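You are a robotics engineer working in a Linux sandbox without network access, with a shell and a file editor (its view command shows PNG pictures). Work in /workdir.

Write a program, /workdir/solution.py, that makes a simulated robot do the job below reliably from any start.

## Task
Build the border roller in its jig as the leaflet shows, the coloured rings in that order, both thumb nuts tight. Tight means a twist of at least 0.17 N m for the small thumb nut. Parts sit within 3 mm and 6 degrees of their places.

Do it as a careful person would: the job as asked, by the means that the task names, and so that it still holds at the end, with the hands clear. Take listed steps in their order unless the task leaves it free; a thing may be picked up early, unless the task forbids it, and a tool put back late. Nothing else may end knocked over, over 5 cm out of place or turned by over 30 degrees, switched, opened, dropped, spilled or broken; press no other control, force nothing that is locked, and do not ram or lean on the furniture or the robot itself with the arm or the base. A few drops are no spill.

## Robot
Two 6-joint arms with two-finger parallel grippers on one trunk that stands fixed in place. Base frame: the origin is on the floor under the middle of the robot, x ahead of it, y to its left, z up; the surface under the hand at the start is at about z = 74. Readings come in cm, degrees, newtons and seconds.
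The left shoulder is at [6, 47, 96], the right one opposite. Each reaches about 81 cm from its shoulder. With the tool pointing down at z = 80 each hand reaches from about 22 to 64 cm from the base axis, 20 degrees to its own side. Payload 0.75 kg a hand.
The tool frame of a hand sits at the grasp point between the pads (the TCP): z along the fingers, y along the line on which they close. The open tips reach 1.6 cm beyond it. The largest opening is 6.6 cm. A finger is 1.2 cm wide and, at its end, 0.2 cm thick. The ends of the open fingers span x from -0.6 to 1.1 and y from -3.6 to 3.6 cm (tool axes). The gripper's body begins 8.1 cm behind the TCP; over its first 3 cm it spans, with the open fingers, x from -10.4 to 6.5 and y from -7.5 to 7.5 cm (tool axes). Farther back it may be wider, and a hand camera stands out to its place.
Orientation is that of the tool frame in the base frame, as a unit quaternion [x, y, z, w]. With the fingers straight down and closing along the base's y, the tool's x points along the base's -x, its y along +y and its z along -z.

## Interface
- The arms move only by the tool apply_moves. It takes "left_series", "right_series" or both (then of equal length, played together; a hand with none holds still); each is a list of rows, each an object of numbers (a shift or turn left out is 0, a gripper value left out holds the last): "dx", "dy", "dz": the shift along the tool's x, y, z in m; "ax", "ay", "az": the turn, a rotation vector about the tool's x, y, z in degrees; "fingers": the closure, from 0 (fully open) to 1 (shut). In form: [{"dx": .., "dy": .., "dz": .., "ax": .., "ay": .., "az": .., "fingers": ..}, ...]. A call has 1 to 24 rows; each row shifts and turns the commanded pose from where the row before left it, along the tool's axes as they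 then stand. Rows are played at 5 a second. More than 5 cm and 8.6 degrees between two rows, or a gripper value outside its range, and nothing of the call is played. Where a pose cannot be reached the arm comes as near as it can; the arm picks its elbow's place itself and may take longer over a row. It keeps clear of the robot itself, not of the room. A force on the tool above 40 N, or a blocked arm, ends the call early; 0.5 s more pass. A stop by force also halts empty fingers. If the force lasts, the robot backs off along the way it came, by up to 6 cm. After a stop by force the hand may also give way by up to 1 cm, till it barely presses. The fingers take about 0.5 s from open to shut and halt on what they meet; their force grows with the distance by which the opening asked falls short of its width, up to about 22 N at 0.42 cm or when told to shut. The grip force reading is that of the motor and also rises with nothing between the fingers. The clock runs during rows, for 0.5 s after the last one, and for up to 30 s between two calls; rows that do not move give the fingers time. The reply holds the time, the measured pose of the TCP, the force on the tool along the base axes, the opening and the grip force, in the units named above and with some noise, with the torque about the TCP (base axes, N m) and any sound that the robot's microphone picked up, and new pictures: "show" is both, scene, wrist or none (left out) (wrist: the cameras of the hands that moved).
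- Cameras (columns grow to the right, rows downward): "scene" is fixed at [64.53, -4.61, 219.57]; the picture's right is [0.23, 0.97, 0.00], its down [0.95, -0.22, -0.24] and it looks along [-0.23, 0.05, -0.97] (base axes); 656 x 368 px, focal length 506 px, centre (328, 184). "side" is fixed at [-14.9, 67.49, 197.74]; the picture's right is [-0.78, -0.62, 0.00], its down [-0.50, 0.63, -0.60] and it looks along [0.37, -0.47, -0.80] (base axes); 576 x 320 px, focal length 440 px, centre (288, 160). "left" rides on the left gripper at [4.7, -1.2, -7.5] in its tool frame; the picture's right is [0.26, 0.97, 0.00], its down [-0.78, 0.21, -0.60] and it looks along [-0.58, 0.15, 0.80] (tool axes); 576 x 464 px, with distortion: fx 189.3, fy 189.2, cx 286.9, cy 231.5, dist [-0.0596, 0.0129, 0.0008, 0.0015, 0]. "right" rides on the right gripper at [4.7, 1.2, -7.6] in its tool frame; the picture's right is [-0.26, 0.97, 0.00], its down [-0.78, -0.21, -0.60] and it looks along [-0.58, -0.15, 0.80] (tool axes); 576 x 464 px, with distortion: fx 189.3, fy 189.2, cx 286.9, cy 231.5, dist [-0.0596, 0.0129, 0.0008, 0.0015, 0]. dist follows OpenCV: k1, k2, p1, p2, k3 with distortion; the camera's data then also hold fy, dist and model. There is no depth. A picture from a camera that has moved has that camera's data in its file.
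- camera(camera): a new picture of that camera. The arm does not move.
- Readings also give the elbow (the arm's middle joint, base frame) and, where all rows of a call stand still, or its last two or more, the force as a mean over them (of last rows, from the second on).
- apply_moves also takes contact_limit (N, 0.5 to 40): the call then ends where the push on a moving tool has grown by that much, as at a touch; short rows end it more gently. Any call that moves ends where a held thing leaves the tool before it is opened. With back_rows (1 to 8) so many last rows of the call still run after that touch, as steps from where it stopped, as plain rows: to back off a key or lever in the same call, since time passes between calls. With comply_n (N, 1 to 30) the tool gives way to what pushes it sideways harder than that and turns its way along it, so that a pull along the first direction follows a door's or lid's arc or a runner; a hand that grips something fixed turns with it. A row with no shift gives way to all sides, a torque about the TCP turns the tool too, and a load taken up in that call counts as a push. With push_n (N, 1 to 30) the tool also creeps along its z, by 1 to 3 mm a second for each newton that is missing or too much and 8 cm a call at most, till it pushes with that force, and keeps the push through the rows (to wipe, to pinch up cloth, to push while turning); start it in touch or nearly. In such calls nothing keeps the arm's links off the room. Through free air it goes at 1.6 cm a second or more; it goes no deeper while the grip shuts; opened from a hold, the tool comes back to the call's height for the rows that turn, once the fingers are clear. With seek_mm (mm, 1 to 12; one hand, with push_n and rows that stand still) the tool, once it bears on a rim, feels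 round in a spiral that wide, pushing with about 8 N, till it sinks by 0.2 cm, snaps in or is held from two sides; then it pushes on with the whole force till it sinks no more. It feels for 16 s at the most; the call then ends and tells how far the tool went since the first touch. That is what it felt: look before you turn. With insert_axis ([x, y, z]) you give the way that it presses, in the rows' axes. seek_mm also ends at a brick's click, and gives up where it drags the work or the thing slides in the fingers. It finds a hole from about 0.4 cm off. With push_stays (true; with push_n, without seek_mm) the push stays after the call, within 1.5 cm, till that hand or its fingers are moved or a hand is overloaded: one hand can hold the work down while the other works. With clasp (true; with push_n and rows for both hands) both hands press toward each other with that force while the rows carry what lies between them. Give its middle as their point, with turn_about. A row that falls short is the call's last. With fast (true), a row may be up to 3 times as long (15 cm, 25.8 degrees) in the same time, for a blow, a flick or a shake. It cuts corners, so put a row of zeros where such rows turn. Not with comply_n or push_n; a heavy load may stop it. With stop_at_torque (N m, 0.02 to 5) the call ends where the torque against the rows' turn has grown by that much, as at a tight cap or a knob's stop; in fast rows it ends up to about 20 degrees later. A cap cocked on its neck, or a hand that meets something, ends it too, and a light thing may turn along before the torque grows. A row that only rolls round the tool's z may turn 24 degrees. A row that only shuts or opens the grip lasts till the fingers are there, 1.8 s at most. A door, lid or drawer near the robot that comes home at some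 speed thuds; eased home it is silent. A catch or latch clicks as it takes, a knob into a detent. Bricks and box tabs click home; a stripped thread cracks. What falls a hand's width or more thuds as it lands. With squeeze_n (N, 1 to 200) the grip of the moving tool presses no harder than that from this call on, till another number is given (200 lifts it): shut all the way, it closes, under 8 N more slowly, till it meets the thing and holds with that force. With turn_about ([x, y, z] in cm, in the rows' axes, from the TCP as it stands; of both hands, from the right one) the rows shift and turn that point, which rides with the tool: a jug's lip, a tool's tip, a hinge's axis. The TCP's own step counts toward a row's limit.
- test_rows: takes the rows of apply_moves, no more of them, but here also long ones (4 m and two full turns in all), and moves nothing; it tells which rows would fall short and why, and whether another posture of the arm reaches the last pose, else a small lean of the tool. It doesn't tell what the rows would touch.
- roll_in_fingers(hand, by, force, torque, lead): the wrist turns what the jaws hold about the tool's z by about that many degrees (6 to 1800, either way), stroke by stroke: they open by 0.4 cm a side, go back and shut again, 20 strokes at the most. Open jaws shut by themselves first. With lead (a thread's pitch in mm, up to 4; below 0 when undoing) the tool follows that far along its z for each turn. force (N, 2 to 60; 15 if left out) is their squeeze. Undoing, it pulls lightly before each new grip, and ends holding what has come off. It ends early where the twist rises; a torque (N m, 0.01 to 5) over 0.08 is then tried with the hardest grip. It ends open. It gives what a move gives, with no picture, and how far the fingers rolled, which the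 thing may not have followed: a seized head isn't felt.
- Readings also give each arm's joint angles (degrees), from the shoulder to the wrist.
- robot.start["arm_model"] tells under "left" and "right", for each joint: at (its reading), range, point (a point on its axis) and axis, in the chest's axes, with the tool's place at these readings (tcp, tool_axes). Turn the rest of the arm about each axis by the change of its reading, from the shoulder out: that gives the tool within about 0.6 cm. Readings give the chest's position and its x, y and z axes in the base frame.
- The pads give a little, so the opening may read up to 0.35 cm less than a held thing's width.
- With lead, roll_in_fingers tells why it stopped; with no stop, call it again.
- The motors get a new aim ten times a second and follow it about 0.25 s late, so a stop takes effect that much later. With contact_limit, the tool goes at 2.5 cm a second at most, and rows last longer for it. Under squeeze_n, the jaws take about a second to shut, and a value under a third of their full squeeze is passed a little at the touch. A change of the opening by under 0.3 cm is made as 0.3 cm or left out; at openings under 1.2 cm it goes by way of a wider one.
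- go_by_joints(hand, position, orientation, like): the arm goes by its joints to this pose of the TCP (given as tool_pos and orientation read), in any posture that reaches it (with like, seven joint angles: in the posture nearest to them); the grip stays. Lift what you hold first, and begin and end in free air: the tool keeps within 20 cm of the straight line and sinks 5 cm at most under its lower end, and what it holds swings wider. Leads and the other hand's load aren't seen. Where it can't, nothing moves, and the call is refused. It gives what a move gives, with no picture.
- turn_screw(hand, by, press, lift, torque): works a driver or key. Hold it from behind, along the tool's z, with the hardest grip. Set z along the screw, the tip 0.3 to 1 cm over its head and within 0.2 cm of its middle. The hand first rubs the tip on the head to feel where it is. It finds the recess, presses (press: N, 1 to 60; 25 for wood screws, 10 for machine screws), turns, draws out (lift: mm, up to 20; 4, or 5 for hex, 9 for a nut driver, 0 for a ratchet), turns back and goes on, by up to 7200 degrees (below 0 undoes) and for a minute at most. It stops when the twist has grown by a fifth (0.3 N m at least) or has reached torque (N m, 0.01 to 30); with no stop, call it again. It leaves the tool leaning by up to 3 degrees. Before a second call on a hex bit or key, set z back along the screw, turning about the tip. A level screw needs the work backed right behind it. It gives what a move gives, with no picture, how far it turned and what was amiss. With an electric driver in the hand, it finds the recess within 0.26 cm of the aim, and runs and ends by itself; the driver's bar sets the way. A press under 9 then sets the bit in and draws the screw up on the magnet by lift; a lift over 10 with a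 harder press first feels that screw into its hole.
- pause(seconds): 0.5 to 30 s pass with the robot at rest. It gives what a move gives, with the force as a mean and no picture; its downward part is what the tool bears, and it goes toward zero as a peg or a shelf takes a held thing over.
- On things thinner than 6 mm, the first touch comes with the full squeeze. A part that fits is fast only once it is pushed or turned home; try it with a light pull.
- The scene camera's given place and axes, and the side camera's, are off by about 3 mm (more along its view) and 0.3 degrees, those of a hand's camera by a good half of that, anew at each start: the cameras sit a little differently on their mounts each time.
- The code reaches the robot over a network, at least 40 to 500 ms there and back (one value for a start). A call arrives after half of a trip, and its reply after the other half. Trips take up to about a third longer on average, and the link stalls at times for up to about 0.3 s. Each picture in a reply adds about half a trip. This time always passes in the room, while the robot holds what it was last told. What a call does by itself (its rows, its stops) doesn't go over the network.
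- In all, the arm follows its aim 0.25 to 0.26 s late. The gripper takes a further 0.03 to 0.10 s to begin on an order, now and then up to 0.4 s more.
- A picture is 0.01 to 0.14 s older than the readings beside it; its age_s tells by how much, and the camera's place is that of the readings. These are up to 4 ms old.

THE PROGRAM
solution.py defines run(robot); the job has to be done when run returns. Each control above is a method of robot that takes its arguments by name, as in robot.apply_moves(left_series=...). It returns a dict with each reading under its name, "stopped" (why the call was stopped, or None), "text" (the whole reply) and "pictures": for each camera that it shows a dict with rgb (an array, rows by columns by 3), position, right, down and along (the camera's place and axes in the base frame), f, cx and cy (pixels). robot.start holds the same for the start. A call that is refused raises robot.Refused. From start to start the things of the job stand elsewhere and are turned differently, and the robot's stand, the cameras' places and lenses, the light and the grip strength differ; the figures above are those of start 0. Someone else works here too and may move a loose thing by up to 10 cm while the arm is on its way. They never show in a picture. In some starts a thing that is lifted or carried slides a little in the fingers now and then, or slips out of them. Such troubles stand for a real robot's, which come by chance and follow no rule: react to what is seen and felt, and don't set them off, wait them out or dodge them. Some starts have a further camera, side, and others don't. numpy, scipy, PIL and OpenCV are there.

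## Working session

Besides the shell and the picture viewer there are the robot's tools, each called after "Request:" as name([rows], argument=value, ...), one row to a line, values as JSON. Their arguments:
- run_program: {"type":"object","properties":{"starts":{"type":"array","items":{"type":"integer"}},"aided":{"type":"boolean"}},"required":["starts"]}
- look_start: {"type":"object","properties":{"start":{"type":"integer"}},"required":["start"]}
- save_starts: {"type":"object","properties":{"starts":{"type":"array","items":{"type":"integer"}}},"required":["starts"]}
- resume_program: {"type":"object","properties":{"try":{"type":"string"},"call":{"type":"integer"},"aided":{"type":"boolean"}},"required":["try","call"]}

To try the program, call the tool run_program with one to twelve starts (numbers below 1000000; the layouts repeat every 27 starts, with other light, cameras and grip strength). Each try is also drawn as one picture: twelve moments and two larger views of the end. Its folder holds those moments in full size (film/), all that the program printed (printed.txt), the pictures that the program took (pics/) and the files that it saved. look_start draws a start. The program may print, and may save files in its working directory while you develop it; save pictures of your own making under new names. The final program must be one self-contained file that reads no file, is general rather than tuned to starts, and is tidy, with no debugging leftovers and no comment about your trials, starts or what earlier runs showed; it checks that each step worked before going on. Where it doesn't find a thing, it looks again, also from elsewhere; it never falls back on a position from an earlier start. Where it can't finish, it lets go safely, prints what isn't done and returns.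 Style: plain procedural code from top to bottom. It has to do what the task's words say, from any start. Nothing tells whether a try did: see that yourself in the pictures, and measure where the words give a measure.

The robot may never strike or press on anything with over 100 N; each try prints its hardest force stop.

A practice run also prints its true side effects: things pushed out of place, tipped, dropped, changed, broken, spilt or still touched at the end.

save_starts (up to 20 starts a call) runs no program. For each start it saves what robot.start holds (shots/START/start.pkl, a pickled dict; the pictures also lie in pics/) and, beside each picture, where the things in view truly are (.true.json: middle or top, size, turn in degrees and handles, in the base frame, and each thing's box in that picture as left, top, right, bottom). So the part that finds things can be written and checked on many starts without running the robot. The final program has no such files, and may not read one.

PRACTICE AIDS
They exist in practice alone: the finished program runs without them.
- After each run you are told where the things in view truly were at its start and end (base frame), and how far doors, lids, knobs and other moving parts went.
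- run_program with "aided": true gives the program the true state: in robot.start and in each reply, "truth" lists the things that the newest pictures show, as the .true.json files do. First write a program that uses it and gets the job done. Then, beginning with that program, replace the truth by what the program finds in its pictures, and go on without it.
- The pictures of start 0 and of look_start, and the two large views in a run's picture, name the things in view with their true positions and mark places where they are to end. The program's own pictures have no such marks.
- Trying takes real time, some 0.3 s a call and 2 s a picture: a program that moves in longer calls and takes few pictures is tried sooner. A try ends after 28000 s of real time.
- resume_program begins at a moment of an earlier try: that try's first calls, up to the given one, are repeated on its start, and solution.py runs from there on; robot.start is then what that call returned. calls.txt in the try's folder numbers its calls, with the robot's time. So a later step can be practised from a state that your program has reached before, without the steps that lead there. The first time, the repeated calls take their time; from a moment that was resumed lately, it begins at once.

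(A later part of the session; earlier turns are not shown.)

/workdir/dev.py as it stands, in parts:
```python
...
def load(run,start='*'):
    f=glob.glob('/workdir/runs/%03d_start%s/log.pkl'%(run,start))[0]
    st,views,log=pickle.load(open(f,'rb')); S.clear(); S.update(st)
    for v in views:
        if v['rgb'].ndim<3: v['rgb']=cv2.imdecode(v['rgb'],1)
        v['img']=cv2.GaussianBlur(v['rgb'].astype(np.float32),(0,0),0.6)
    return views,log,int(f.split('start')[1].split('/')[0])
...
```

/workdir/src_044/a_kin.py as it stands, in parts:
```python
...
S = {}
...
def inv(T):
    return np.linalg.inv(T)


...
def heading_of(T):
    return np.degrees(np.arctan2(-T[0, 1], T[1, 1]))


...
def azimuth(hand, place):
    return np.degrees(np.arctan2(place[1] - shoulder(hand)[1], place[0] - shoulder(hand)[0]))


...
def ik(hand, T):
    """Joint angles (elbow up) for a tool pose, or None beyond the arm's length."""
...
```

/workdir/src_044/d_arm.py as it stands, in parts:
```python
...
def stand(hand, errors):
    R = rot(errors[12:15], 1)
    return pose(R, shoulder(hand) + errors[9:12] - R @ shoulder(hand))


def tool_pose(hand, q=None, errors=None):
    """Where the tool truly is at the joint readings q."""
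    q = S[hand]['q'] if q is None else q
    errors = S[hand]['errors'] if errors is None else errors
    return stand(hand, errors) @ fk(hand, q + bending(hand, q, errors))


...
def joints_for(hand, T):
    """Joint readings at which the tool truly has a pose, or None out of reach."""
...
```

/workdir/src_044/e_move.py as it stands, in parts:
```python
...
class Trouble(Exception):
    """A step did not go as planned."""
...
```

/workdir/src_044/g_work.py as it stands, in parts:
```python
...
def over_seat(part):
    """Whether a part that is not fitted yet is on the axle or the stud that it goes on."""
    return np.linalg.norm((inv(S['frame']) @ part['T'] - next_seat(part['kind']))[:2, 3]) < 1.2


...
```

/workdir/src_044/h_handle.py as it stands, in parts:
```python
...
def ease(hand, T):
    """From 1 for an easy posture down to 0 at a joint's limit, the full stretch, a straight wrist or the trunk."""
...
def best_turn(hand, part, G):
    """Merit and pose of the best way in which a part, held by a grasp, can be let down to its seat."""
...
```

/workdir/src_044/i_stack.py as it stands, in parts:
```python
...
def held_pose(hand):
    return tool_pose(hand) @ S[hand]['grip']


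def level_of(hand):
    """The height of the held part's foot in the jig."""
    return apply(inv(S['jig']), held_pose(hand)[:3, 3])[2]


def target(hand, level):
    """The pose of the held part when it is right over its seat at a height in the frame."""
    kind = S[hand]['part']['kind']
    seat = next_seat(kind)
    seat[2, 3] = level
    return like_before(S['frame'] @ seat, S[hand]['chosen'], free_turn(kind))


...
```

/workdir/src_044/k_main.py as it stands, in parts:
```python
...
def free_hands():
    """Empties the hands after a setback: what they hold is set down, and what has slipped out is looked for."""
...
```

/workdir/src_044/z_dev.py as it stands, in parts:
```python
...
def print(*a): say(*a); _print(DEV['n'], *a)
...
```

Request:
run_program(starts=[57,58,48,67,50])

```text
start 57: the program ran to its end; ended at 1763 s after 924 calls; force stops 0; side effects: none; picture: runs/045_start57/film.png
truly, at the start (base frame, cm): white bush middle [33.5, -16.4, 74.4], turned -54.0 degrees; square core middle [59.5, 12.5, 79.1], turned -90.0 degrees; black bar ring middle [53.2, 33.5, 75.3], turned -165.0 degrees; red dot ring middle [64.5, -17.2, 75.4], turned -126.0 degrees; yellow diamond ring middle [37.7, 24.0, 75.4], turned -4.0 degrees; green leaf ring middle [37.9, -32.4, 75.7], turned -87.0 degrees; yellow diamond ring middle [59.4, 20.7, 75.4], turned 139.0 degrees; red dot ring middle [48.2, 11.2, 75.4], turned -3.0 degrees; black bar ring middle [38.4, -7.7, 75.3], turned -145.0 degrees; end disc middle [47.7, -35.1, 75.3], turned -56.0 degrees; white bush middle [62.4, 3.0, 75.3], turned 69.0 degrees; blue side plate middle [60.5, -26.5, 76.0], turned -90.0 degrees; small thumb nut middle [47.9, -19.3, 75.6], turned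 59.0 degrees; small thumb nut middle [53.6, -20.5, 75.6], turned 127.0 degrees; blue roller frame middle [54.5, -4.6, 81.4], turned -90.0 degrees; roller work board middle [51.0, -1.0, 76.0], turned -90.0 degrees
truly, at the end (base frame, cm): white bush middle [55.1, 2.7, 75.9], turned 8.0 degrees; square core middle [55.1, 2.8, 80.5], turned -134.0 degrees; black bar ring middle [55.0, 2.8, 83.5], turned 136.0 degrees; red dot ring middle [55.0, 2.8, 82.6], turned -134.0 degrees; yellow diamond ring middle [55.0, 2.8, 81.6], turned 45.0 degrees; green leaf ring middle [55.1, 2.8, 80.3], turned -135.0 degrees; yellow diamond ring middle [55.0, 2.8, 79.0], turned 136.0 degrees; red dot ring middle [55.1, 2.8, 78.0], turned -44.0 degrees; black bar ring middle [55.1, 2.8, 77.1], turned -133.0 degrees; end disc middle [55.0, 2.8, 84.3], turned 46.0 degrees; white bush middle [55.1, 2.8, 85.2], turned 54.0 degrees; blue side plate middle [54.9, 0.3, 86.0], turned -92.0 degrees; small thumb nut middle [55.1, 2.7, 87.0], turned -96.0 degrees; small thumb nut middle [54.9, -1.9, 87.0], turned 159.0 degrees
924 The roller is built and both nuts are tight.
real 3732 s

start 58: the program ran to its end; ended at 1577 s after 803 calls; force stops 0; side effects: none; picture: runs/045_start58/film.png
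truly, at the start (base frame, cm): white bush middle [34.6, 24.1, 75.0], turned 159.0 degrees; square core middle [59.9, 10.7, 79.1], turned 11.0 degrees; black bar ring middle [51.4, 36.8, 75.3], turned -48.0 degrees; red dot ring middle [53.1, -18.9, 75.4], turned -64.0 degrees; yellow diamond ring middle [37.3, 18.0, 75.4], turned -167.0 degrees; green leaf ring middle [36.6, -36.6, 75.7], turned -32.0 degrees; yellow diamond ring middle [66.0, 21.0, 75.4], turned 169.0 degrees; red dot ring middle [50.7, 11.4, 75.4], turned 154.0 degrees; black bar ring middle [38.7, -18.5, 75.3], turned 113.0 degrees; end disc middle [55.3, -34.3, 75.3], turned 9.0 degrees; white bush middle [66.0, -18.0, 75.3], turned 149.0 degrees; blue side plate middle [60.5, -26.5, 76.0], turned -90.0 degrees; small thumb nut middle [45.7, -9.3, 75.6], turned -134.0 degrees; small thumb nut middle [66.4, -11.7, 75.6], turned -44.0 degrees; blue roller frame middle [54.5, -4.6, 81.4], turned -90.0 degrees; roller work board middle [51.0, -1.0, 76.0], turned -90.0 degrees
truly, at the end (base frame, cm): white bush middle [54.9, 3.1, 75.9], turned -50.0 degrees; square core middle [54.9, 3.1, 80.5], turned 47.0 degrees; black bar ring middle [54.9, 3.0, 77.1], turned -132.0 degrees; red dot ring middle [54.9, 3.1, 82.6], turned -43.0 degrees; yellow diamond ring middle [54.9, 3.0, 81.6], turned -133.0 degrees; green leaf ring middle [54.9, 3.0, 80.3], turned 47.0 degrees; yellow diamond ring middle [54.9, 3.0, 79.0], turned 137.0 degrees; red dot ring middle [54.9, 3.1, 78.0], turned 139.0 degrees; black bar ring middle [54.9, 3.1, 83.5], turned 137.0 degrees; end disc middle [54.8, 3.0, 84.3], turned 47.0 degrees; white bush middle [54.9, 3.0, 85.2], turned 166.0 degrees; blue side plate middle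 [54.9, 0.6, 86.0], turned 88.0 degrees; small thumb nut middle [54.7, -1.6, 87.0], turned -127.0 degrees; small thumb nut middle [54.9, 3.1, 87.0], turned -37.0 degrees
803 The roller is built and both nuts are tight.
real 3023 s

start 48: the program ran to its end; ended at 1794 s after 876 calls; force stops 0; side effects: none; picture: runs/045_start48/film.png
truly, at the start (base frame, cm): white bush middle [30.1, 4.6, 75.3], turned 27.0 degrees; square core middle [60.7, 15.0, 79.1], turned -26.0 degrees; black bar ring middle [50.3, 27.2, 75.3], turned -173.0 degrees; red dot ring middle [45.6, -21.3, 75.4], turned 117.0 degrees; yellow diamond ring middle [30.3, 21.4, 75.4], turned -13.0 degrees; green leaf ring middle [36.0, -34.3, 75.7], turned -61.0 degrees; yellow diamond ring middle [59.1, 26.4, 75.4], turned -95.0 degrees; red dot ring middle [49.9, 16.2, 75.4], turned 95.0 degrees; black bar ring middle [33.6, -11.5, 75.3], turned 135.0 degrees; end disc middle [51.0, -36.0, 75.3], turned 83.0 degrees; white bush middle [56.5, -17.6, 75.3], turned 159.0 degrees; blue side plate middle [55.5, -26.5, 76.0], turned -90.0 degrees; small thumb nut middle [33.3, -23.7, 75.6], turned 17.0 degrees; small thumb nut middle [61.0, -8.5, 75.6], turned 128.0 degrees; blue roller frame middle [49.5, -4.6, 81.4], turned -90.0 degrees; roller work board middle [46.0, -1.0, 76.0], turned -90.0 degrees
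truly, at the end (base frame, cm): white bush middle [49.9, 3.4, 75.9], turned 90.0 degrees; square core middle [49.9, 3.5, 80.5], turned -35.0 degrees; black bar ring middle [49.9, 3.5, 83.5], turned 54.0 degrees; red dot ring middle [49.9, 3.4, 82.6], turned -125.0 degrees; yellow diamond ring middle [49.9, 3.5, 81.6], turned 55.0 degrees; green leaf ring middle [50.0, 3.5, 80.3], turned -35.0 degrees; yellow diamond ring middle [49.9, 3.5, 79.0], turned -125.0 degrees; red dot ring middle [49.9, 3.5, 78.0], turned 55.0 degrees; black bar ring middle [49.9, 3.5, 77.1], turned 143.0 degrees; end disc middle [49.9, 3.5, 84.3], turned 55.0 degrees; white bush middle [50.0, 3.5, 85.2], turned -171.0 degrees; blue side plate middle [49.9, 1.2, 86.0], turned -92.0 degrees; small thumb nut middle [50.0, 3.5, 87.0], turned -41.0 degrees; small thumb nut middle [49.8, -1.2, 87.0], turned 109.0 degrees
93 Setback: the red ring is not where it was
594 Setback: the fingers missed a nut
876 The roller is built and both nuts are tight.
real 3571 s

start 67: the program ran to its end; ended at 2468 s after 821 calls; force stops 0; side effects: br bush0 on the floor; picture: runs/045_start67/film.png
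truly, at the start (base frame, cm): white bush middle [28.0, -11.7, 74.4], turned 18.0 degrees; square core middle [54.5, 12.5, 79.1], turned -90.0 degrees; black bar ring middle [46.3, 36.4, 75.3], turned -154.0 degrees; red dot ring middle [45.0, -20.0, 75.4], turned -77.0 degrees; yellow diamond ring middle [34.4, 24.9, 75.4], turned 160.0 degrees; green leaf ring middle [50.0, -36.2, 75.7], turned 89.0 degrees; yellow diamond ring middle [57.5, 21.5, 75.4], turned 151.0 degrees; red dot ring middle [44.5, 12.5, 75.4], turned -25.0 degrees; black bar ring middle [35.4, -20.9, 75.3], turned 78.0 degrees; end disc middle [49.1, -28.2, 75.3], turned 72.0 degrees; white bush middle [36.5, -2.0, 75.3], turned -33.0 degrees; blue side plate middle [55.5, -26.5, 76.0], turned -90.0 degrees; small thumb nut middle [64.4, -19.8, 74.7], turned -113.0 degrees; small thumb nut middle [40.9, -8.4, 75.6], turned -115.0 degrees; blue roller frame middle [49.5, -4.6, 81.4], turned -90.0 degrees; roller work board middle [46.0, -1.0, 76.0], turned -90.0 degrees
truly, at the end (base frame, cm): white bush middle [34.6, -19.6, 0.4], turned 18.0 degrees; square core middle [44.9, -3.0, 80.5], turned -64.0 degrees; black bar ring middle [44.9, -3.0, 77.1], turned 116.0 degrees; red dot ring middle [44.9, -3.0, 82.6], turned 116.0 degrees; yellow diamond ring middle [45.0, -3.0, 81.6], turned 116.0 degrees; green leaf ring middle [45.0, -3.0, 80.3], turned -64.0 degrees; yellow diamond ring middle [44.9, -3.0, 79.0], turned 116.0 degrees; red dot ring middle [44.9, -3.1, 78.0], turned 26.0 degrees; black bar ring middle [44.9, -3.1, 83.5], turned 26.0 degrees; end disc middle [44.9, -3.1, 84.3], turned 116.0 degrees; white bush middle [44.9, -3.0, 75.9], turned -48.0 degrees; blue side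 plate middle [51.1, -32.7, 76.0], turned -89.0 degrees; small thumb nut middle [64.4, -19.8, 74.7], turned -113.0 degrees; small thumb nut middle [36.4, -14.7, 75.6], turned -115.0 degrees
282 Setback: a pose is beyond the reach of the right arm
288 Setback: the black ring has moved
290 Setback: the black ring is not where it was
303 Setback: the frame is not where it was
312 Setback: the black ring is not where it was
331 Setback: a pose is beyond the reach of the left arm
350 Setback: the frame is not where it was
362 Setback: the black ring has moved
410 Setback: the bush is out of reach
448 Setback: the bush is not on the frame
485 Setback: the bush is not on the frame
522 Setback: the bush is not on the frame
559 Setback: the bush is not on the frame
596 Setback: the bush is not on the frame
633 Setback: the bush is not on the frame
670 Setback: the bush is not on the frame
705 Setback: the bush has moved
705 Setback: the bush is out of reach
744 Setback: the bush is not on the frame
781 Setback: the bush is not on the frame
818 Setback: the bush is not on the frame
821 Not done: fit the bush, fit the side plate, fit the nut, fit the nut, tighten a nut, tighten a nut.
real 3026 s

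start 50: the program ran to its end; ended at 1565 s after 805 calls; force stops 0; side effects: none; picture: runs/045_start50/film.png
truly, at the start (base frame, cm): white bush middle [32.0, 11.7, 75.3], turned -36.0 degrees; square core middle [57.6, 17.7, 79.1], turned -92.0 degrees; black bar ring middle [42.4, 36.0, 75.3], turned -53.0 degrees; red dot ring middle [34.2, -10.5, 75.4], turned -5.0 degrees; yellow diamond ring middle [31.9, 30.2, 75.4], turned 167.0 degrees; green leaf ring middle [63.7, -26.5, 75.4], turned 20.0 degrees; yellow diamond ring middle [56.2, 31.7, 75.4], turned -47.0 degrees; red dot ring middle [48.7, 17.4, 75.4], turned -101.0 degrees; black bar ring middle [35.3, -18.6, 75.3], turned 52.0 degrees; end disc middle [55.8, -31.7, 75.3], turned 48.0 degrees; white bush middle [33.8, 4.6, 75.3], turned 32.0 degrees; blue side plate middle [55.5, -21.5, 76.0], turned -90.0 degrees; small thumb nut middle [42.0, -6.9, 75.6], turned -168.0 degrees; small thumb nut middle [34.5, -4.1, 75.6], turned 85.0 degrees; blue roller frame middle [49.5, 0.4, 81.4], turned -90.0 degrees; roller work board middle [46.0, 4.0, 76.0], turned -90.0 degrees
truly, at the end (base frame, cm): white bush middle [50.2, 7.8, 85.2], turned -127.0 degrees; square core middle [50.2, 7.8, 80.5], turned -134.0 degrees; black bar ring middle [50.2, 7.8, 77.1], turned 137.0 degrees; red dot ring middle [50.2, 7.8, 78.0], turned 47.0 degrees; yellow diamond ring middle [50.1, 7.8, 81.6], turned 46.0 degrees; green leaf ring middle [50.1, 7.8, 80.3], turned 45.0 degrees; yellow diamond ring middle [50.2, 7.8, 79.0], turned -134.0 degrees; red dot ring middle [50.1, 7.8, 82.6], turned -134.0 degrees; black bar ring middle [50.1, 7.8, 83.5], turned 45.0 degrees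; end disc middle [50.2, 7.9, 84.3], turned 45.0 degrees; white bush middle [50.2, 7.7, 75.9], turned 9.0 degrees; blue side plate middle [50.1, 5.5, 86.0], turned -93.0 degrees; small thumb nut middle [50.0, 3.1, 87.0], turned -161.0 degrees; small thumb nut middle [50.2, 7.8, 87.0], turned 90.0 degrees
805 The roller is built and both nuts are tight.
real 3193 s
```

```bash
cd /workdir; awk '$1>=236 && $1<=312' runs/045_start67/dev.txt | cut -c1-175; echo; awk '$1>=575 && $1<=600' runs/045_start48/dev.txt | cut -c1-175
```

```text
 238  477      held 0.61 [-0.09 -0.04  0.25 -0.32 -0.84  0.27]
 238  477  took 5.16 28.30 [-0.01 -0.04  0.22 -0.31 -0.98  0.23]
 240  487      held 0.81 [-0.09  0.05  0.06  0.21 -0.22 -0.08]
 240  487      work 0.38 moved [-0.06  0.12 -0.07  0.15] jig [45.78 -0.85 74.96]
 240  487      low right [-1.    0.04  0.  ]
 248  497    hook 9.88 OK f0.07 l-0.01 z-0.83 t-0.3,-0.3 y0.5 hd 42
 249  498      held 0.72 [ 0.12  0.02 -0.27  0.73  1.17  0.19]
 249  498      past True 0.74 tilt 0.99
 252  503      work 0.52 moved [-0.04 -0.04  0.1   0.3 ] jig [45.77 -0.88 75.05]
 252  503      axle 0.52 [-0.02 -0.07 -0.11]
 252  503      colour 0.90
 252  503 CP fit the black ring real 867
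 252  503  plan black ring 0.75 right [ 35.35 -20.98  74.87]
 254  510      again 0.55 [ 0.04 -0.05  0.16 -0.41 -0.02 -0.93]
 256  513      again 0.56 [-0.03  0.04  0.02 -0.18 -0.07  0.95]
 261  520      held 0.66 [-0.09  0.    0.17 -0.54 -0.16 -0.65]
 261  520  took 5.13 28.90 [-0.05  0.    0.22 -0.6  -0.23 -0.56]
 263  526      held 0.65 [-0.   -0.02  0.11  1.07 -2.02  2.21]
 263  526      work 0.45 moved [ 0.03 -0.01 -0.16  0.69] jig [45.87 -0.88 74.9 ]
 263  526      low right [-1.   -0.08 -0.  ]
 271  536    hook 9.88 no f-0.08 l-0.10 z-0.05 t0.1,-0.4 y0.1 hd 32
 273  540      held 0.65 [-0.01  0.    0.    0.02 -0.12  0.23]
 273  540      work 0.49 moved [ 0.07  0.07  0.09 -0.59] jig [45.83 -0.87 74.98]
 273  540      low right [-0.98 -0.19 -0.  ]
 281  550    hook 9.88 no f0.13 l-0.04 z0.11 t-0.6,-0.4 y0.0 hd 39
 282  551 Setback: a pose is beyond the reach of the right arm
 282  551 CP fit the black ring real 943
 283  558    TEXT ['heard: thud, thud']
 283  558      held 0.63 [-0.   -0.   -0.    0.31 -0.39  0.12]
 288  566      fit_loose black ring 0.15 [35.07  2.37 75.07]
 288  566 Setback: the black ring has moved
 288  566 CP fit the black ring real 1022
 288  566  plan black ring 0.88 left [37.11  1.66 75.02]
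 290  577      fit_loose black ring 0.20 [37.77  1.8  75.07]
 290  577      fit_fallen black ring 0.18 [38.27  2.3  77.75] [ 0.01 -1.    0.06]
 290  577 Setback: the black ring is not where it was
 290  577 CP fit the black ring real 1048
 291  582      fit_loose black ring 0.39 [40.45 -0.98 74.94]
 291  582      fit_loose black ring 0.09 [22.14  6.   74.01]
 291  582      fit_loose black ring 0.17 [22.12 12.2  74.01]
 291  582      fit_loose black ring 0.10 [33.9  32.04 74.9 ]
 291  582      fit_loose black ring 0.14 [24.45 21.68 74.  ]
 291  582      fit_loose black ring 0.06 [17.08  5.02 73.99]
 291  582  list 1 True 14
 291  582  plan black ring 0.89 left [40.45 -0.98 74.94]
 292  586      again 0.50 [ 0.07  0.05  0.03  0.08  0.23 -3.52]
 294  589      fit_fallen black ring 0.25 [40.82 -1.76 76.15] [ 0.39 -0.07  0.92]
 294  589      again 0.47 [ 0.02  0.   -0.01 -0.06  0.15 -0.59]
 301  599      held 0.50 [-0.11  0.1   0.17  1.33 -0.74 -0.21]
 301  599  took 5.16 28.70 [ 0.06  0.1   0.28  1.04 -0.76 -0.45]
 303  606      held 0.60 [-0.    0.02  0.01 -0.45  0.29  0.16]
 303  606 Setback: the frame is not where it was
 303  606 CP fit the black ring real 1091
 304  613      held 0.53 [ 0.   -0.01 -0.01 -0.23 -0.01  0.08]
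 308  619      fit_fallen black ring 0.28 [55.08 11.37 75.96] [-0.01  0.34  0.94]
 308  619      again 0.49 [-0.13 -0.    0.09  0.05 -0.22  0.84]
 308  619  put down left [55.7  11.09 74.9 ]
 311    0  plan black ring 0.94 left [52.76  2.16 75.04]
 312  633      fit_loose black ring 0.13 [52.42  1.43 74.94]
 312  633      fit_fallen black ring 0.17 [53.61  0.88 76.29] [-0.42 -0.13  0.9 ]
 312  633 Setback: the black ring is not where it was
 312  633 CP fit the black ring real 1125

 579 1198    stroke right 120.00 twist 0.12 w 2.21 [-0.19  0.29  0.14]
 581 1205      work 0.61 moved [ 0.13  0.12  0.   -0.04] jig [45.75 -1.16 75.06]
 581 1205      nut 0.22
 585 1214    stroke right 120.00 twist 0.10 w 2.24 [-0.17  0.12 -0.16]
 589 1227    stroke right 120.00 twist 0.13 w 2.24 [-0.06  0.1  -0.02]
 594 1238 Setback: the fingers missed a nut
 594 1238 CP fit the nut real 2062
 596 1241      work 0.63 moved [-0.05 -0.04  0.04  0.79] jig [45.76 -1.19 75.11]
 596 1241      nut 0.08
```

View /workdir/runs/045_start67/film.png

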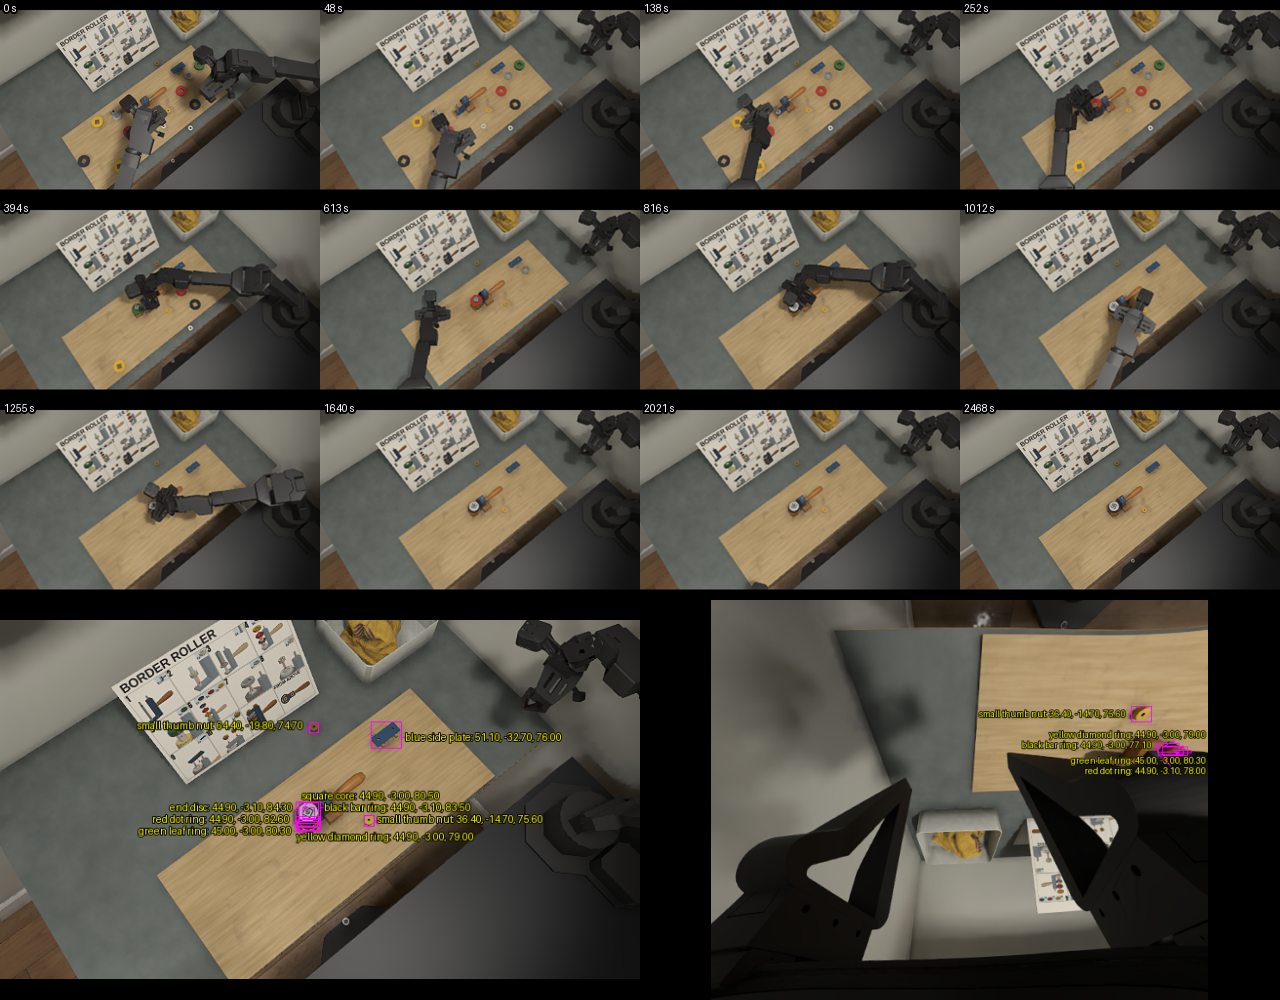

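```bash
cd /workdir; awk '$1>=313 && $1<=352' runs/045_start67/dev.txt | grep -v "fit_loose\|fit_fallen" | cut -c1-150; cat > t74.py <<'E'
from dev import *
for n,hand in ((282,'right'),(331,'left')):
    S.clear(); S.update(pickle.load(open('runs/045_start67/cp_%d.pkl'%n,'rb')))
    arm=S[hand]; part=arm['part']
    print('---',n,part['kind'],'level',level_of(hand),'q',arm['q'],'over seat',over_seat(dict(part,T=held_pose(hand))),'tool',tool_pose(hand)[:3,3],'lean',np.degrees(np.arccos(-tool_pose(hand)[2,2])))
    for lv in (10.3,11,12,13,13.5,13.9):
        T=target(hand,lv)@inv(arm['grip']); q=joints_for(hand,T); t=ik(hand,inv(stand(hand,arm['errors']))@T)
        print(lv,q,t,'%.2f'%ease(hand,T), 'hd %.0f'%(heading_of(T)-azimuth(hand,T[:3,3])))
    m,T=best_turn(hand,part,inv(arm['grip'])); print('best turn',m,heading_of(T@inv(arm['grip']))-azimuth(hand,T[:3,3]))
    def follow(hand,path,*a,**k):
        for q in path[:9]: print('   ',(inv(S['frame'])@tool_pose(hand,q)@arm['grip'])[:3,3])
        raise Trouble('x')
    try: free_hands()
    except Trouble: pass
E
python t74.py; grep -B6 -A8 "beyond the reach" runs/03[39]_*/dev.txt | cut -c1-150 | sed 's/runs.//; s/.dev.txt//'
```

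```text
 313  637  list 1 True 14
 313  637  plan black ring 0.94 left [55.37 10.95 74.97]
 314  642      again 0.51 [ 0.1   0.08  0.04  0.07  0.29 -1.06]
 316  644      again 0.47 [0.01 0.04 0.01 0.2  0.05 0.54]
 323  654      held 0.51 [-0.09  0.14  0.13  0.14 -0.73  0.22]
 323  654  took 5.19 28.50 [ 0.11  0.14  0.19  0.24 -0.47  0.31]
 324  658      held 0.55 [ 0.1   0.    0.27 -0.86  2.41 -2.9 ]
 324  658      work 0.46 moved [ 0.14 -0.24  0.06 -0.25] jig [ 43.1  -10.1   74.97]
 324  658      low left [ 0.21  0.98 -0.  ]
 331  667 Setback: a pose is beyond the reach of the left arm
 331  667 CP fit the black ring real 1185
 333  679      held 0.49 [-0.02 -0.02  0.06 -1.48 -1.6  -0.79]
 338  686      again 0.51 [-0.27  0.    0.13  0.19 -0.25  0.89]
 338  686  put down left [35.  -1.8 74.9]
 338  686  plan black ring 0.88 right [34.62 -1.85 74.98]
 341  698      again 0.58 [ 0.05 -0.09  0.01 -0.37 -0.16  0.01]
 343  700      again 0.64 [-0.03  0.03  0.02 -0.12 -0.03  0.04]
 349  708      held 0.66 [-0.1  -0.04  0.11 -0.17 -0.33  0.5 ]
 349  708  took 5.13 28.40 [-0.01 -0.04  0.1  -0.41 -0.29  0.26]
 350  712      held 0.67 [ 0.    0.    0.01  0.13 -0.04  0.12]
 350  712 Setback: the frame is not where it was
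 350  712 CP fit the black ring real 1266
 351  720      held 0.64 [ 0.01  0.01 -0.03  0.17  0.11  0.07]
--- 282 black ring level 10.001361021656763 q [ 44.59  63.44  25.93  16.12  71.41 -44.89] over seat True tool [49.06  3.05 87.19] lean 27.85980000249519
10.3 None [ 44.16  64.13  23.04  18.96  72.62 -46.44] -1.00 hd 39
11 None [ 44.16  64.57  20.82  18.79  74.3  -45.84] -1.00 hd 39
12 None [ 44.17  66.26  15.52  18.5   77.72 -44.64] -1.00 hd 39
13 None None -1.00 hd 39
13.5 None None -1.00 hd 39
13.9 None None -1.00 hd 39
best turn -1.0 -51.50033462920958
033_start21- 444  834      axle 0.84 [-0.03 -0.04 -0.  ]
033_start21- 444  834      colour 0.62
033_start21- 444  834 CP fit the bush real 1183
033_start21- 444  834  plan bush 0.00 None None
033_start21- 447  851      again 0.39 [-0.16 -0.09 -0.19 -5.13  4.31 -5.1 ]
033_start21- 449  854      again 0.53 [-0.22  0.03  0.08  3.48 40.28  1.99]
033_start21: 450  857 Setback: a pose is beyond the reach of the left arm
033_start21- 450  857 CP fit the bush real 1199
033_start21- 450  857  plan bush 0.84 left [30.18  4.9  74.92]
033_start21- 451  864      again 0.48 [ 0.11 -0.22 -0.36 -0.13  0.04 -0.  ]
033_start21- 453  867      again 0.70 [ 0.04  0.27  0.48  0.06 -0.04  0.  ]
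033_start21- 461  876      held 0.71 [-0.05  0.11  0.04  0.07  0.18 -0.04]
033_start21- 461  876  took 2.04 32.80 [-0.07  0.11  0.02  0.08  0.24  0.05]
033_start21- 463  884      held 0.72 [-0.02  0.02  0.03 -0.08  0.1   0.04]
033_start21- 463  884      work 0.48 moved [-0.12  0.01 -0.09  1.3 ] jig [46.2  -0.64 74.87]
--
033_start5- 505 1114    TEXT ['stopped in row 14 (right hand): the held thing left the tool; the commanded pose is now the measured one']
033_start5- 506 1115 Setback: the right arm did not get there: stopped in row 14 (right hand): the held thing left the tool; the commande
033_start5- 506 1115 CP fit the nut real 1697
033_start5- 509 1124      work 0.58 moved [ 0.86  1.1  -0.    3.14] jig [48.01  0.56 75.01]
033_start5- 509 1124      nut 0.01
033_start5- 512 1132    stroke right 95.00 twist 0.08 w 3.09 [-0.05 -0.05 -0.16]
033_start5: 516 1136 Setback: a pose is beyond the reach of the right arm
033_start5- 516 1136 CP fit the nut real 1713
033_start5- 518 1146      work 0.65 moved [ 0.03  0.09  0.02 -0.21] jig [48.07  0.61 75.01]
033_start5- 518 1146      nut 0.00
033_start5- 521 1153    stroke right 85.00 twist 0.04 w 3.09 [0.09 0.07 0.01]
033_start5- 526 1158    felt [0.04 0.01 0.05 0.05 0.09 0.1 ]
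033_start5- 527 1164      work 0.60 moved [ 0.01 -0.02 -0.01 -0.18] jig [48.03  0.59 75.01]
033_start5- 527 1164      nut 0.01
033_start5- 529 1170    stroke right 85.00 twist 0.18 w 2.24 [ 0.02 -0.   -0.03]Traceback (most recent call last):
  File "/workdir/src/e_move.py", line 65, in send
    reply = note(S['robot'].apply_moves(**{hand + '_series': batch}, **pictures, **options))
                 ~^^^^^^^^^
KeyError: 'robot'

During handling of the above exception, another exception occurred:

Traceback (most recent call last):
  File "/workdir/t74.py", line 13, in <module>
    try: free_hands()
         ~~~~~~~~~~^^
  File "/workdir/src/k_main.py", line 14, in free_hands
    put_down(hand, free_spot(hand, part, inv(arm['grip'])))
    ~~~~~~~~^^^^^^^^^^^^^^^^^^^^^^^^^^^^^^^^^^^^^^^^^^^^^^^
  File "/workdir/src/h_handle.py", line 274, in put_down
    see_held(hand, travel(hand, shifted(T, 2.5 * EZ) @ inv(arm['grip']), show=True))
                   ~~~~~~^^^^^^^^^^^^^^^^^^^^^^^^^^^^^^^^^^^^^^^^^^^^^^^^^^^^^^^^^^
  File "/workdir/src/e_move.py", line 233, in travel
    return follow(hand, best[1], opening, show)
  File "/workdir/src/e_move.py", line 100, in follow
    reply = send(hand, aims + aims[-1:] * (2 if show else 0), opening, show)
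  File "/workdir/src/e_move.py", line 67, in send
    except S['robot'].Refused as refusal:
           ~^^^^^^^^^
KeyError: 'robot'
```

```bash
cd /workdir; cat build.sh src/x_run.py; python - <<'E'
import pickle
def show(f,a,b):
    L=[l.split() for l in open(f)]
    print(f,' '.join('%s:%.1f%s'%(L[i][0],float(L[i][1])-float(L[i-1][1]),'g' if L[i][3][0]=='g' else '') for i in range(a-1,b)))
show('runs/044_start58/calls.txt',564,594)
show('runs/044_start58/calls.txt',620,634)
st,v,log=pickle.load(open('runs/045_start48/log.pkl','rb'))
for n,name,kw,r in log:
    if 588<=n<=594: print(n,r['clock'],r['right_width'],r['right_gripper_force'],[x.get('fingers') for x in kw.get('right_series',[])][:2],r['stopped'])
E
grep -B4 -A1 "took 2.2" runs/045_start58/dev.txt | cut -c1-130 | head -40
```

```text
#!/bin/sh
cd /workdir; cat src/[a-k]_*.py src/z_dev.py ${1:-src/x_run.py} > solution.py; python -m py_compile solution.py && python lint.py solution.py
def dev_run(robot):
    _run(Spy(robot))
runs/044_start58/calls.txt 564:1.8 565:6.0 566:0.8 567:0.9g 568:1.6 569:1.1 570:0.8 571:1.6 572:0.8 573:0.9 574:0.8 575:0.8 576:1.2 577:1.6 578:2.6 579:3.0 580:3.0 581:2.8 582:4.4 583:0.9g 584:1.8 585:0.9 586:1.4 587:0.8 588:0.8 589:1.2 590:0.9 591:1.2 592:1.6 593:3.5 594:3.5
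runs/044_start58/calls.txt 620:3.4 621:7.6 622:0.8g 623:1.8 624:1.1 625:1.8 626:1.0 627:0.8 628:0.8 629:1.0 630:1.2 631:1.8 632:5.6 633:1.2 634:1.5
588 1222.1 2.24 32.9 [1.0, None] None
589 1227.3 2.24 32.8 [None, None] None
590 1228.7 3.33 0.1 [0.49317147192716226, None] None
591 1233.8 3.33 0.2 [None, None] None
592 1235.0 3.33 0.0 [None, None] None
593 1236.2 3.33 0.1 [None, None] None
594 1237.6 0.0 23.5 [1.0, None] None
 439  845  plan nut 0.90 right [45.71 -9.4  74.83]
 441  857      again 0.67 [ 0.13  0.18  0.01 -0.01  0.05 -0.  ]
 443  860      again 0.66 [-0.   -0.01  0.08 -0.    0.03 -0.  ]
 450  868      held 0.71 [-0.01 -0.01 -0.03 -0.23  0.19  0.13]
 450  868  took 2.29 32.10 [-0.02 -0.01 -0.1  -0.37 -0.03  0.02]
 451  873      held 0.71 [ 0.01 -0.01 -0.01 -0.23  0.06  0.13]
--
 626 1219  plan nut 0.87 right [ 66.39 -11.73  74.91]
 627 1224      again 0.73 [ 0.16  0.12 -0.05 -0.02  0.04  0.  ]
 629 1227      again 0.73 [ 0.03 -0.    0.05 -0.04 -0.    0.  ]
 637 1237      held 0.63 [-0.02 -0.05 -0.09 -0.06  0.23  0.05]
 637 1237  took 2.23 31.70 [ 0.03 -0.05 -0.08  0.08  0.13 -0.01]
 638 1242      held 0.64 [ 0.01 -0.01 -0.   -0.01  0.05  0.01]
```

```bash
cd /workdir && ls && wc -l src/*.py && cat src/e_move.py
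```

```text
__pycache__
build.sh
dev.py
dims.py
e1.py
e10.py
e2.py
e3.py
e4.py
e5.py
e6.py
e7.py
e8.py
e9.py
ed.py
errs.pkl
ev.py
kin0.py
lint.py
loc0.pkl
mos.py
off.py
oh.py
ov.py
p1.py
p2.py
p3.py
p4.py
p5.py
p6.py
p7.py
p8.py
p9.py
pics
pl.sh
runs
shots
solution.py
solution_040.py
solution_044.py
src
src_033
src_039
src_040
src_043pre
src_044
src_old1
src_pre_tidy
start0
sv.py
t1.py
t10.py
t11.py
t12.py
t13.py
t14.py
t15.py
t16.py
t17.py
t18.py
t19.py
t2.py
t20.py
t21.py
t22.py
t23.py
t24.py
t25.py
t26.py
t27.py
t28.py
t29.py
t3.py
t30.py
t31.py
t32.py
t33.py
t34.py
t35.py
t36.py
t37.py
t38.py
t39.py
t4.py
t40.py
t41.py
t42.py
t43.py
t44.py
t45.py
t46.py
t47.py
t48.py
t49.py
t5.py
t50.py
t51.py
t52.py
t53.py
t54.py
t55.py
t56.py
t57.py
t58.pkl
t58.py
t59.py
t6.py
t60.py
t61.py
t62.py
t63.py
t64.py
t65.py
t66.py
t67.py
t68.py
t69.py
t7.py
t70.py
t71.py
t72.py
t73.py
t74.py
t8.py
t9.py
tr.py
v
   139 src/a_kin.py
   162 src/b_edge.py
   391 src/c_see.py
   130 src/d_arm.py
   233 src/e_move.py
   119 src/f_survey.py
   178 src/g_work.py
   337 src/h_handle.py
   177 src/i_stack.py
    97 src/j_nuts.py
    95 src/k_main.py
    28 src/x_body.py
    44 src/x_exp.py
    39 src/x_flip.py
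    14 src/x_hand.py
     3 src/x_res.py
     2 src/x_run.py
    86 src/x_survey.py
    48 src/x_topple.py
    58 src/x_topple2.py
    51 src/x_topple3.py
    73 src/z_dev.py
  2504 total


# ---------------------------------------------------------------- moving

FULL_OPENING = 6.59


class Trouble(Exception):
    """A step did not go as planned."""


def lag(hand, q, way):
    """How far the joints come to rest off their aims, by sag and friction, after moving each way."""
    load = levers(hand, q) @ [1.05, 1.16, 0.34] / 30
    sag = np.array([0, 0.5 + 0.22 * load, 0.4, 0, 0.12, 0])
    play = np.array([0.06, 0.27 * load, 0.33, 0.15, 0.18, 0.15])
    return sag - way * play + S[hand]['learnt'][0] + way * S[hand]['learnt'][1]


def note(reply):
    S['clock'] = reply['clock']
    for hand in SIDE:
        if hand + '_joint angles' in reply:
            S[hand].update(q=read_joints(hand, reply), width=reply[hand + '_width'], twist=reply[hand + '_wrist_torque'][2])
    return reply


def take_aim(hand):
    """Sets the arm's commanded pose to where it rests, which makes that pose known and ends any push."""
    arm = S[hand]
    arm.update(aim=arm['q'] - lag(hand, arm['q'], 0), way=np.zeros(6))
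    T = fk(hand, arm['aim'])
    try:
        note(S['robot'].go_by_joints(hand=hand, position=T[:3, 3].tolist(), like=np.insert(arm['aim'], 2, 0).tolist(),
                                     orientation=Rotation.from_matrix(T[:3, :3]).as_quat().tolist()))
    except S['robot'].Refused:
        arm['aim'] = arm['q']


def holds(hand, kind):
    return -0.55 < S[hand]['width'] - KINDS[kind]['width'] < 0.35


def rows_between(hand, start, end):
    """Rows that take the commanded pose from one joint aim to another, each short enough to be played."""
    step = inv(fk(hand, start)) @ fk(hand, end)
    shift, turn = step[:3, 3], rotvec(step[:3, :3])
    if np.linalg.norm(shift) > 4.8 or np.linalg.norm(turn) > 8.3 or np.abs(end - start).max() > 25:
        return rows_between(hand, start, (start + end) / 2) + rows_between(hand, (start + end) / 2, end)
    return [dict(zip(('dx', 'dy', 'dz', 'ax', 'ay', 'az'), np.r_[shift / 100, turn].round(8).tolist()))]


def send(hand, aims, opening=None, show=False, **options):
    """Plays joint aims, one to a row; the fingers get their new opening with the first."""
    arm = S[hand]
    rows = [row for start, end in zip([arm['aim']] + aims, aims) for row in rows_between(hand, start, end)]
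    arm['aim'] = aims[-1]
    if opening is not None:
        rows[0]['fingers'] = float(np.clip(1 - opening / FULL_OPENING, 0, 1))
        arm['shut'] = opening == 0
    while rows:
        batch, rows = rows[:24], rows[24:]
        pictures = {'show': 'wrist'} if show and not rows else {}
        try:
            reply = note(S['robot'].apply_moves(**{hand + '_series': batch}, **pictures, **options))
            fault = 'it fell short' if 'out of reach' in reply['text'] else not options and reply['stopped']
        except S['robot'].Refused as refusal:
            fault = refusal
        if fault or options:
            take_aim(hand)
        if arm['part'] and not holds(hand, arm['part']['kind']):
            raise Trouble('the %s has slipped in the %s hand' % (arm['part']['kind'], hand))
        if fault:
            raise Trouble('the %s arm did not get there: %s' % (hand, fault))
    return reply


def aims_for(hand, path):
    """Aims that take the joints through the readings of a path, with their sag and friction allowed for."""
    arm = S[hand]
    aim, at, way, aims = arm['aim'], arm['q'], arm['way'], []
    for k, q in enumerate(path):
        ahead = path[min(k + 2, len(path) - 1)]
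        going = np.where(np.abs(ahead - at) > [0.04, 0.05, 0.05, 0.15, 0.15, 0.15], np.sign(ahead - at), 0)
        turned = np.where(going != 0, going, way)
        if k == 0 and np.any(turned[:3] != way[:3]):
            aims.append(np.where(turned != way, aim + 0.8 * (at - lag(hand, at, turned) - aim), aim))
        aim, at, way = np.where(going != 0, q - lag(hand, q, turned), aim), np.where(going != 0, q, at), turned
        aims.append(aim)
    arm['way'] = way
    return aims


def follow(hand, path, opening=None, show=False):
    """Takes the joints along a path and learns from where they came to rest."""
    arm = S[hand]
    if any(q is None for q in path):
        raise Trouble('a pose is beyond the reach of the %s arm' % hand)
    moved, aims = np.abs(np.array(path) - arm['q']).max(0) > 0.25, aims_for(hand, path)
    reply = send(hand, aims + aims[-1:] * (2 if show else 0), opening, show)
    if not arm['touching']:
        miss = np.clip(arm['q'] - arm['aim'] - lag(hand, arm['q'], arm['way']), -1, 1) * moved
        arm['learnt'] += np.array([0.2 * miss, 0.12 * miss * arm['way']])
    return hand_view(hand, reply) if show else None


def eased(count):
    """Shares of a way, row by row, that start and end gently."""
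    t = np.arange(1, count + 1) / count
    return 0.35 * t + 0.65 * t * t * (3 - 2 * t)


def line(hand, A, B, pace):
    """Joint readings along the straight line between two tool poses, None where it leaves the reach."""
    step = between(A, B)
    count = int(max(np.linalg.norm(step[:3]) / pace, np.linalg.norm(step[3:]) / 5)) + 1
    return [joints_for(hand, nudged(A, step * share)) for share in eased(count)]


def arc(hand, a, b):
    """Joint readings along the even swing of all joints from a to b."""
    length = np.linalg.norm(fk(hand, a)[:3, 3] - fk(hand, b)[:3, 3])
    return [a + (b - a) * share for share in eased(int(max(length / 2.8, np.abs(b - a).max() / 6)) + 1)]


def glide(hand, T, pace=1.2, show=False):
    return follow(hand, line(hand, tool_pose(hand), T, pace), show=show)


def lift(hand, height, pace=1.2, show=False):
    """Raises the tool by a height, or as far as the arm reaches."""
    path = line(hand, tool_pose(hand), shifted(tool_pose(hand), height * EZ), pace)
    return follow(hand, list(takewhile(lambda q: q is not None, path)) or [S[hand]['q']], show=show)


def trim(hand, shift, share=1.0):
    """Shifts the tool by a little with the three big joints, whose steps are the finest."""
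    q, p = S[hand]['q'], tool_pose(hand)[:3, 3]
    J = np.stack([(tool_pose(hand, q + 0.01 * e)[:3, 3] - p) / 0.01 for e in np.eye(6)[:3]], 1)
    return q + share * np.r_[np.linalg.solve(J.T @ J + 0.003 * np.eye(3), J.T @ shift), 0, 0, 0]


def settle(hand, T, within, tries=4):
    """Corrects the tool's pose by the readings till it is within a distance of T."""
    for _ in range(tries):
        miss = between(tool_pose(hand), T)
        if np.linalg.norm(miss[3:]) > 1.2:
            glide(hand, T)
        elif np.linalg.norm(miss[:3]) > within:
            follow(hand, [trim(hand, miss[:3], 0.8)])
        else:
            break


def look(hand):
    return hand_view(hand, send(hand, [S[hand]['aim']], show=True))


def set_fingers(hand, opening):
    send(hand, [S[hand]['aim']] * 2, opening)


# ---------------------------------------------------------------- keeping clear

def hand_pieces(opening):
    """The fingers and the body of a hand as convex hulls in the tool's axes."""
    profile = [(-0.2, 1.6, 0.3), (0.8, 1.6, 0.3), (3.2, -4.4, 2.3), (2.4, -8, 2.3), (-2.4, -8, 2.3), (-3, -4.4, 2.3)]
    finger = np.array([(x, opening / 2 + y, z) for x, z, thick in profile for y in (0, thick)])
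    return [ConvexHull(finger), ConvexHull(finger * [1, -1, 1])] + HAND_BODY


def load_piece(part, grip):
    """The hull of a held part in the tool's axes."""
    return ConvexHull(apply(grip, outline(KINDS[part['kind']]['shapes'], np.zeros(3), 1.5)[0]))


def obstacles(but=None):
    """Points on everything that stands on the board, on its rim, and on the leaflet and the tub behind it."""
    wall = [(20.5 + 0.27 * z * (y > -36), y, z) for y in np.arange(-60, 45, 2.0) for z in np.arange(2, 30 if y > -36 else 13, 2.0)]
    top = lattice(pose(p=(-0.15 if but and overhang(but['T'][:2, 3]) > 0 else -0.55) * EZ), BOARD_HALF, 0.5)
    things = [apply(T, outline(shapes, np.array([-30.0, 0, 0]), 0.6)[0]) for shapes, T in bodies(but)]
    return np.concatenate(things + [apply(S['board'], np.r_[wall, top[0], top[-1], top[:, 0], top[:, -1]])])


def clearance(pieces, T, points):
    """About how far the pieces of a hand at the pose T keep from some points."""
    local = apply(inv(T), points[np.linalg.norm(points - T[:3, 3], axis=1) < 22])
    if not len(local):
        return 9.0
    return min((local @ p.equations[:, :3].T + p.equations[:, 3]).max(1).min() for p in pieces)


def height_over_board(pieces, T):
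    """How far the lowest corner of some pieces keeps above the board or the table."""
    return heights_over_board(apply(T, np.concatenate([p.points for p in pieces]))).min()


def raised(hand, T, level, back):
    """A tool pose brought up to a level and drawn back toward the shoulder, unless it is that high already."""
    if T[2, 3] >= level:
        return T
    return shifted(T, (level - T[2, 3]) * EZ + back * unit((shoulder(hand) - T[:3, 3]) * [1, 1, 0]))


def travel(hand, T, opening=None, show=False):
    """Goes to a pose in free air by the lowest way that keeps clear of everything."""
    arm = S[hand]
    pieces = hand_pieces(max(arm['width'], opening or 0)) + ([load_piece(arm['part'], arm['grip'])] if arm['part'] else [])
    points, here = obstacles(), tool_pose(hand)

    def room(P):
        return min(clearance(pieces, P, points), height_over_board(pieces, P) + 0.5)
    best = (-9, None)
    near = np.linalg.norm((T - here)[:2, 3]) < 5
    for level in S['board'][2, 3] + np.array([0] * int(near) + [8] * (not loose('core')) + [13, 16, 19, 21, 24, 27]):
        for back in (0, 5):
            tops = [raised(hand, P, level, back) for P in (here, T)]
            up, down = line(hand, here, tops[0], 2.2), line(hand, tops[1], T, 2.0)
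            over = joints_for(hand, tops[1])
            if any(q is None for q in up + down + [over]):
                continue
            across = arc(hand, up[-1], over)
            ends = [min(room(P), 2.0) for P in (here, T)]
            spare = min([min(room(tool_pose(hand, q)) - 2.0, trunk_room(hand, q)) for q in across[1:-1]]
                        + [room(tool_pose(hand, q)) - end + 0.3 for path, end in zip((up, down), ends) for q in path])
            if spare > best[0]:
                best = (spare, up * (len(up) > 1) + across + down * (len(down) > 1))
            break
        if best[0] >= 0:
            break
    if best[0] < -1.2:
        raise Trouble('no clear way for the %s arm' % hand)
    return follow(hand, best[1], opening, show)
```

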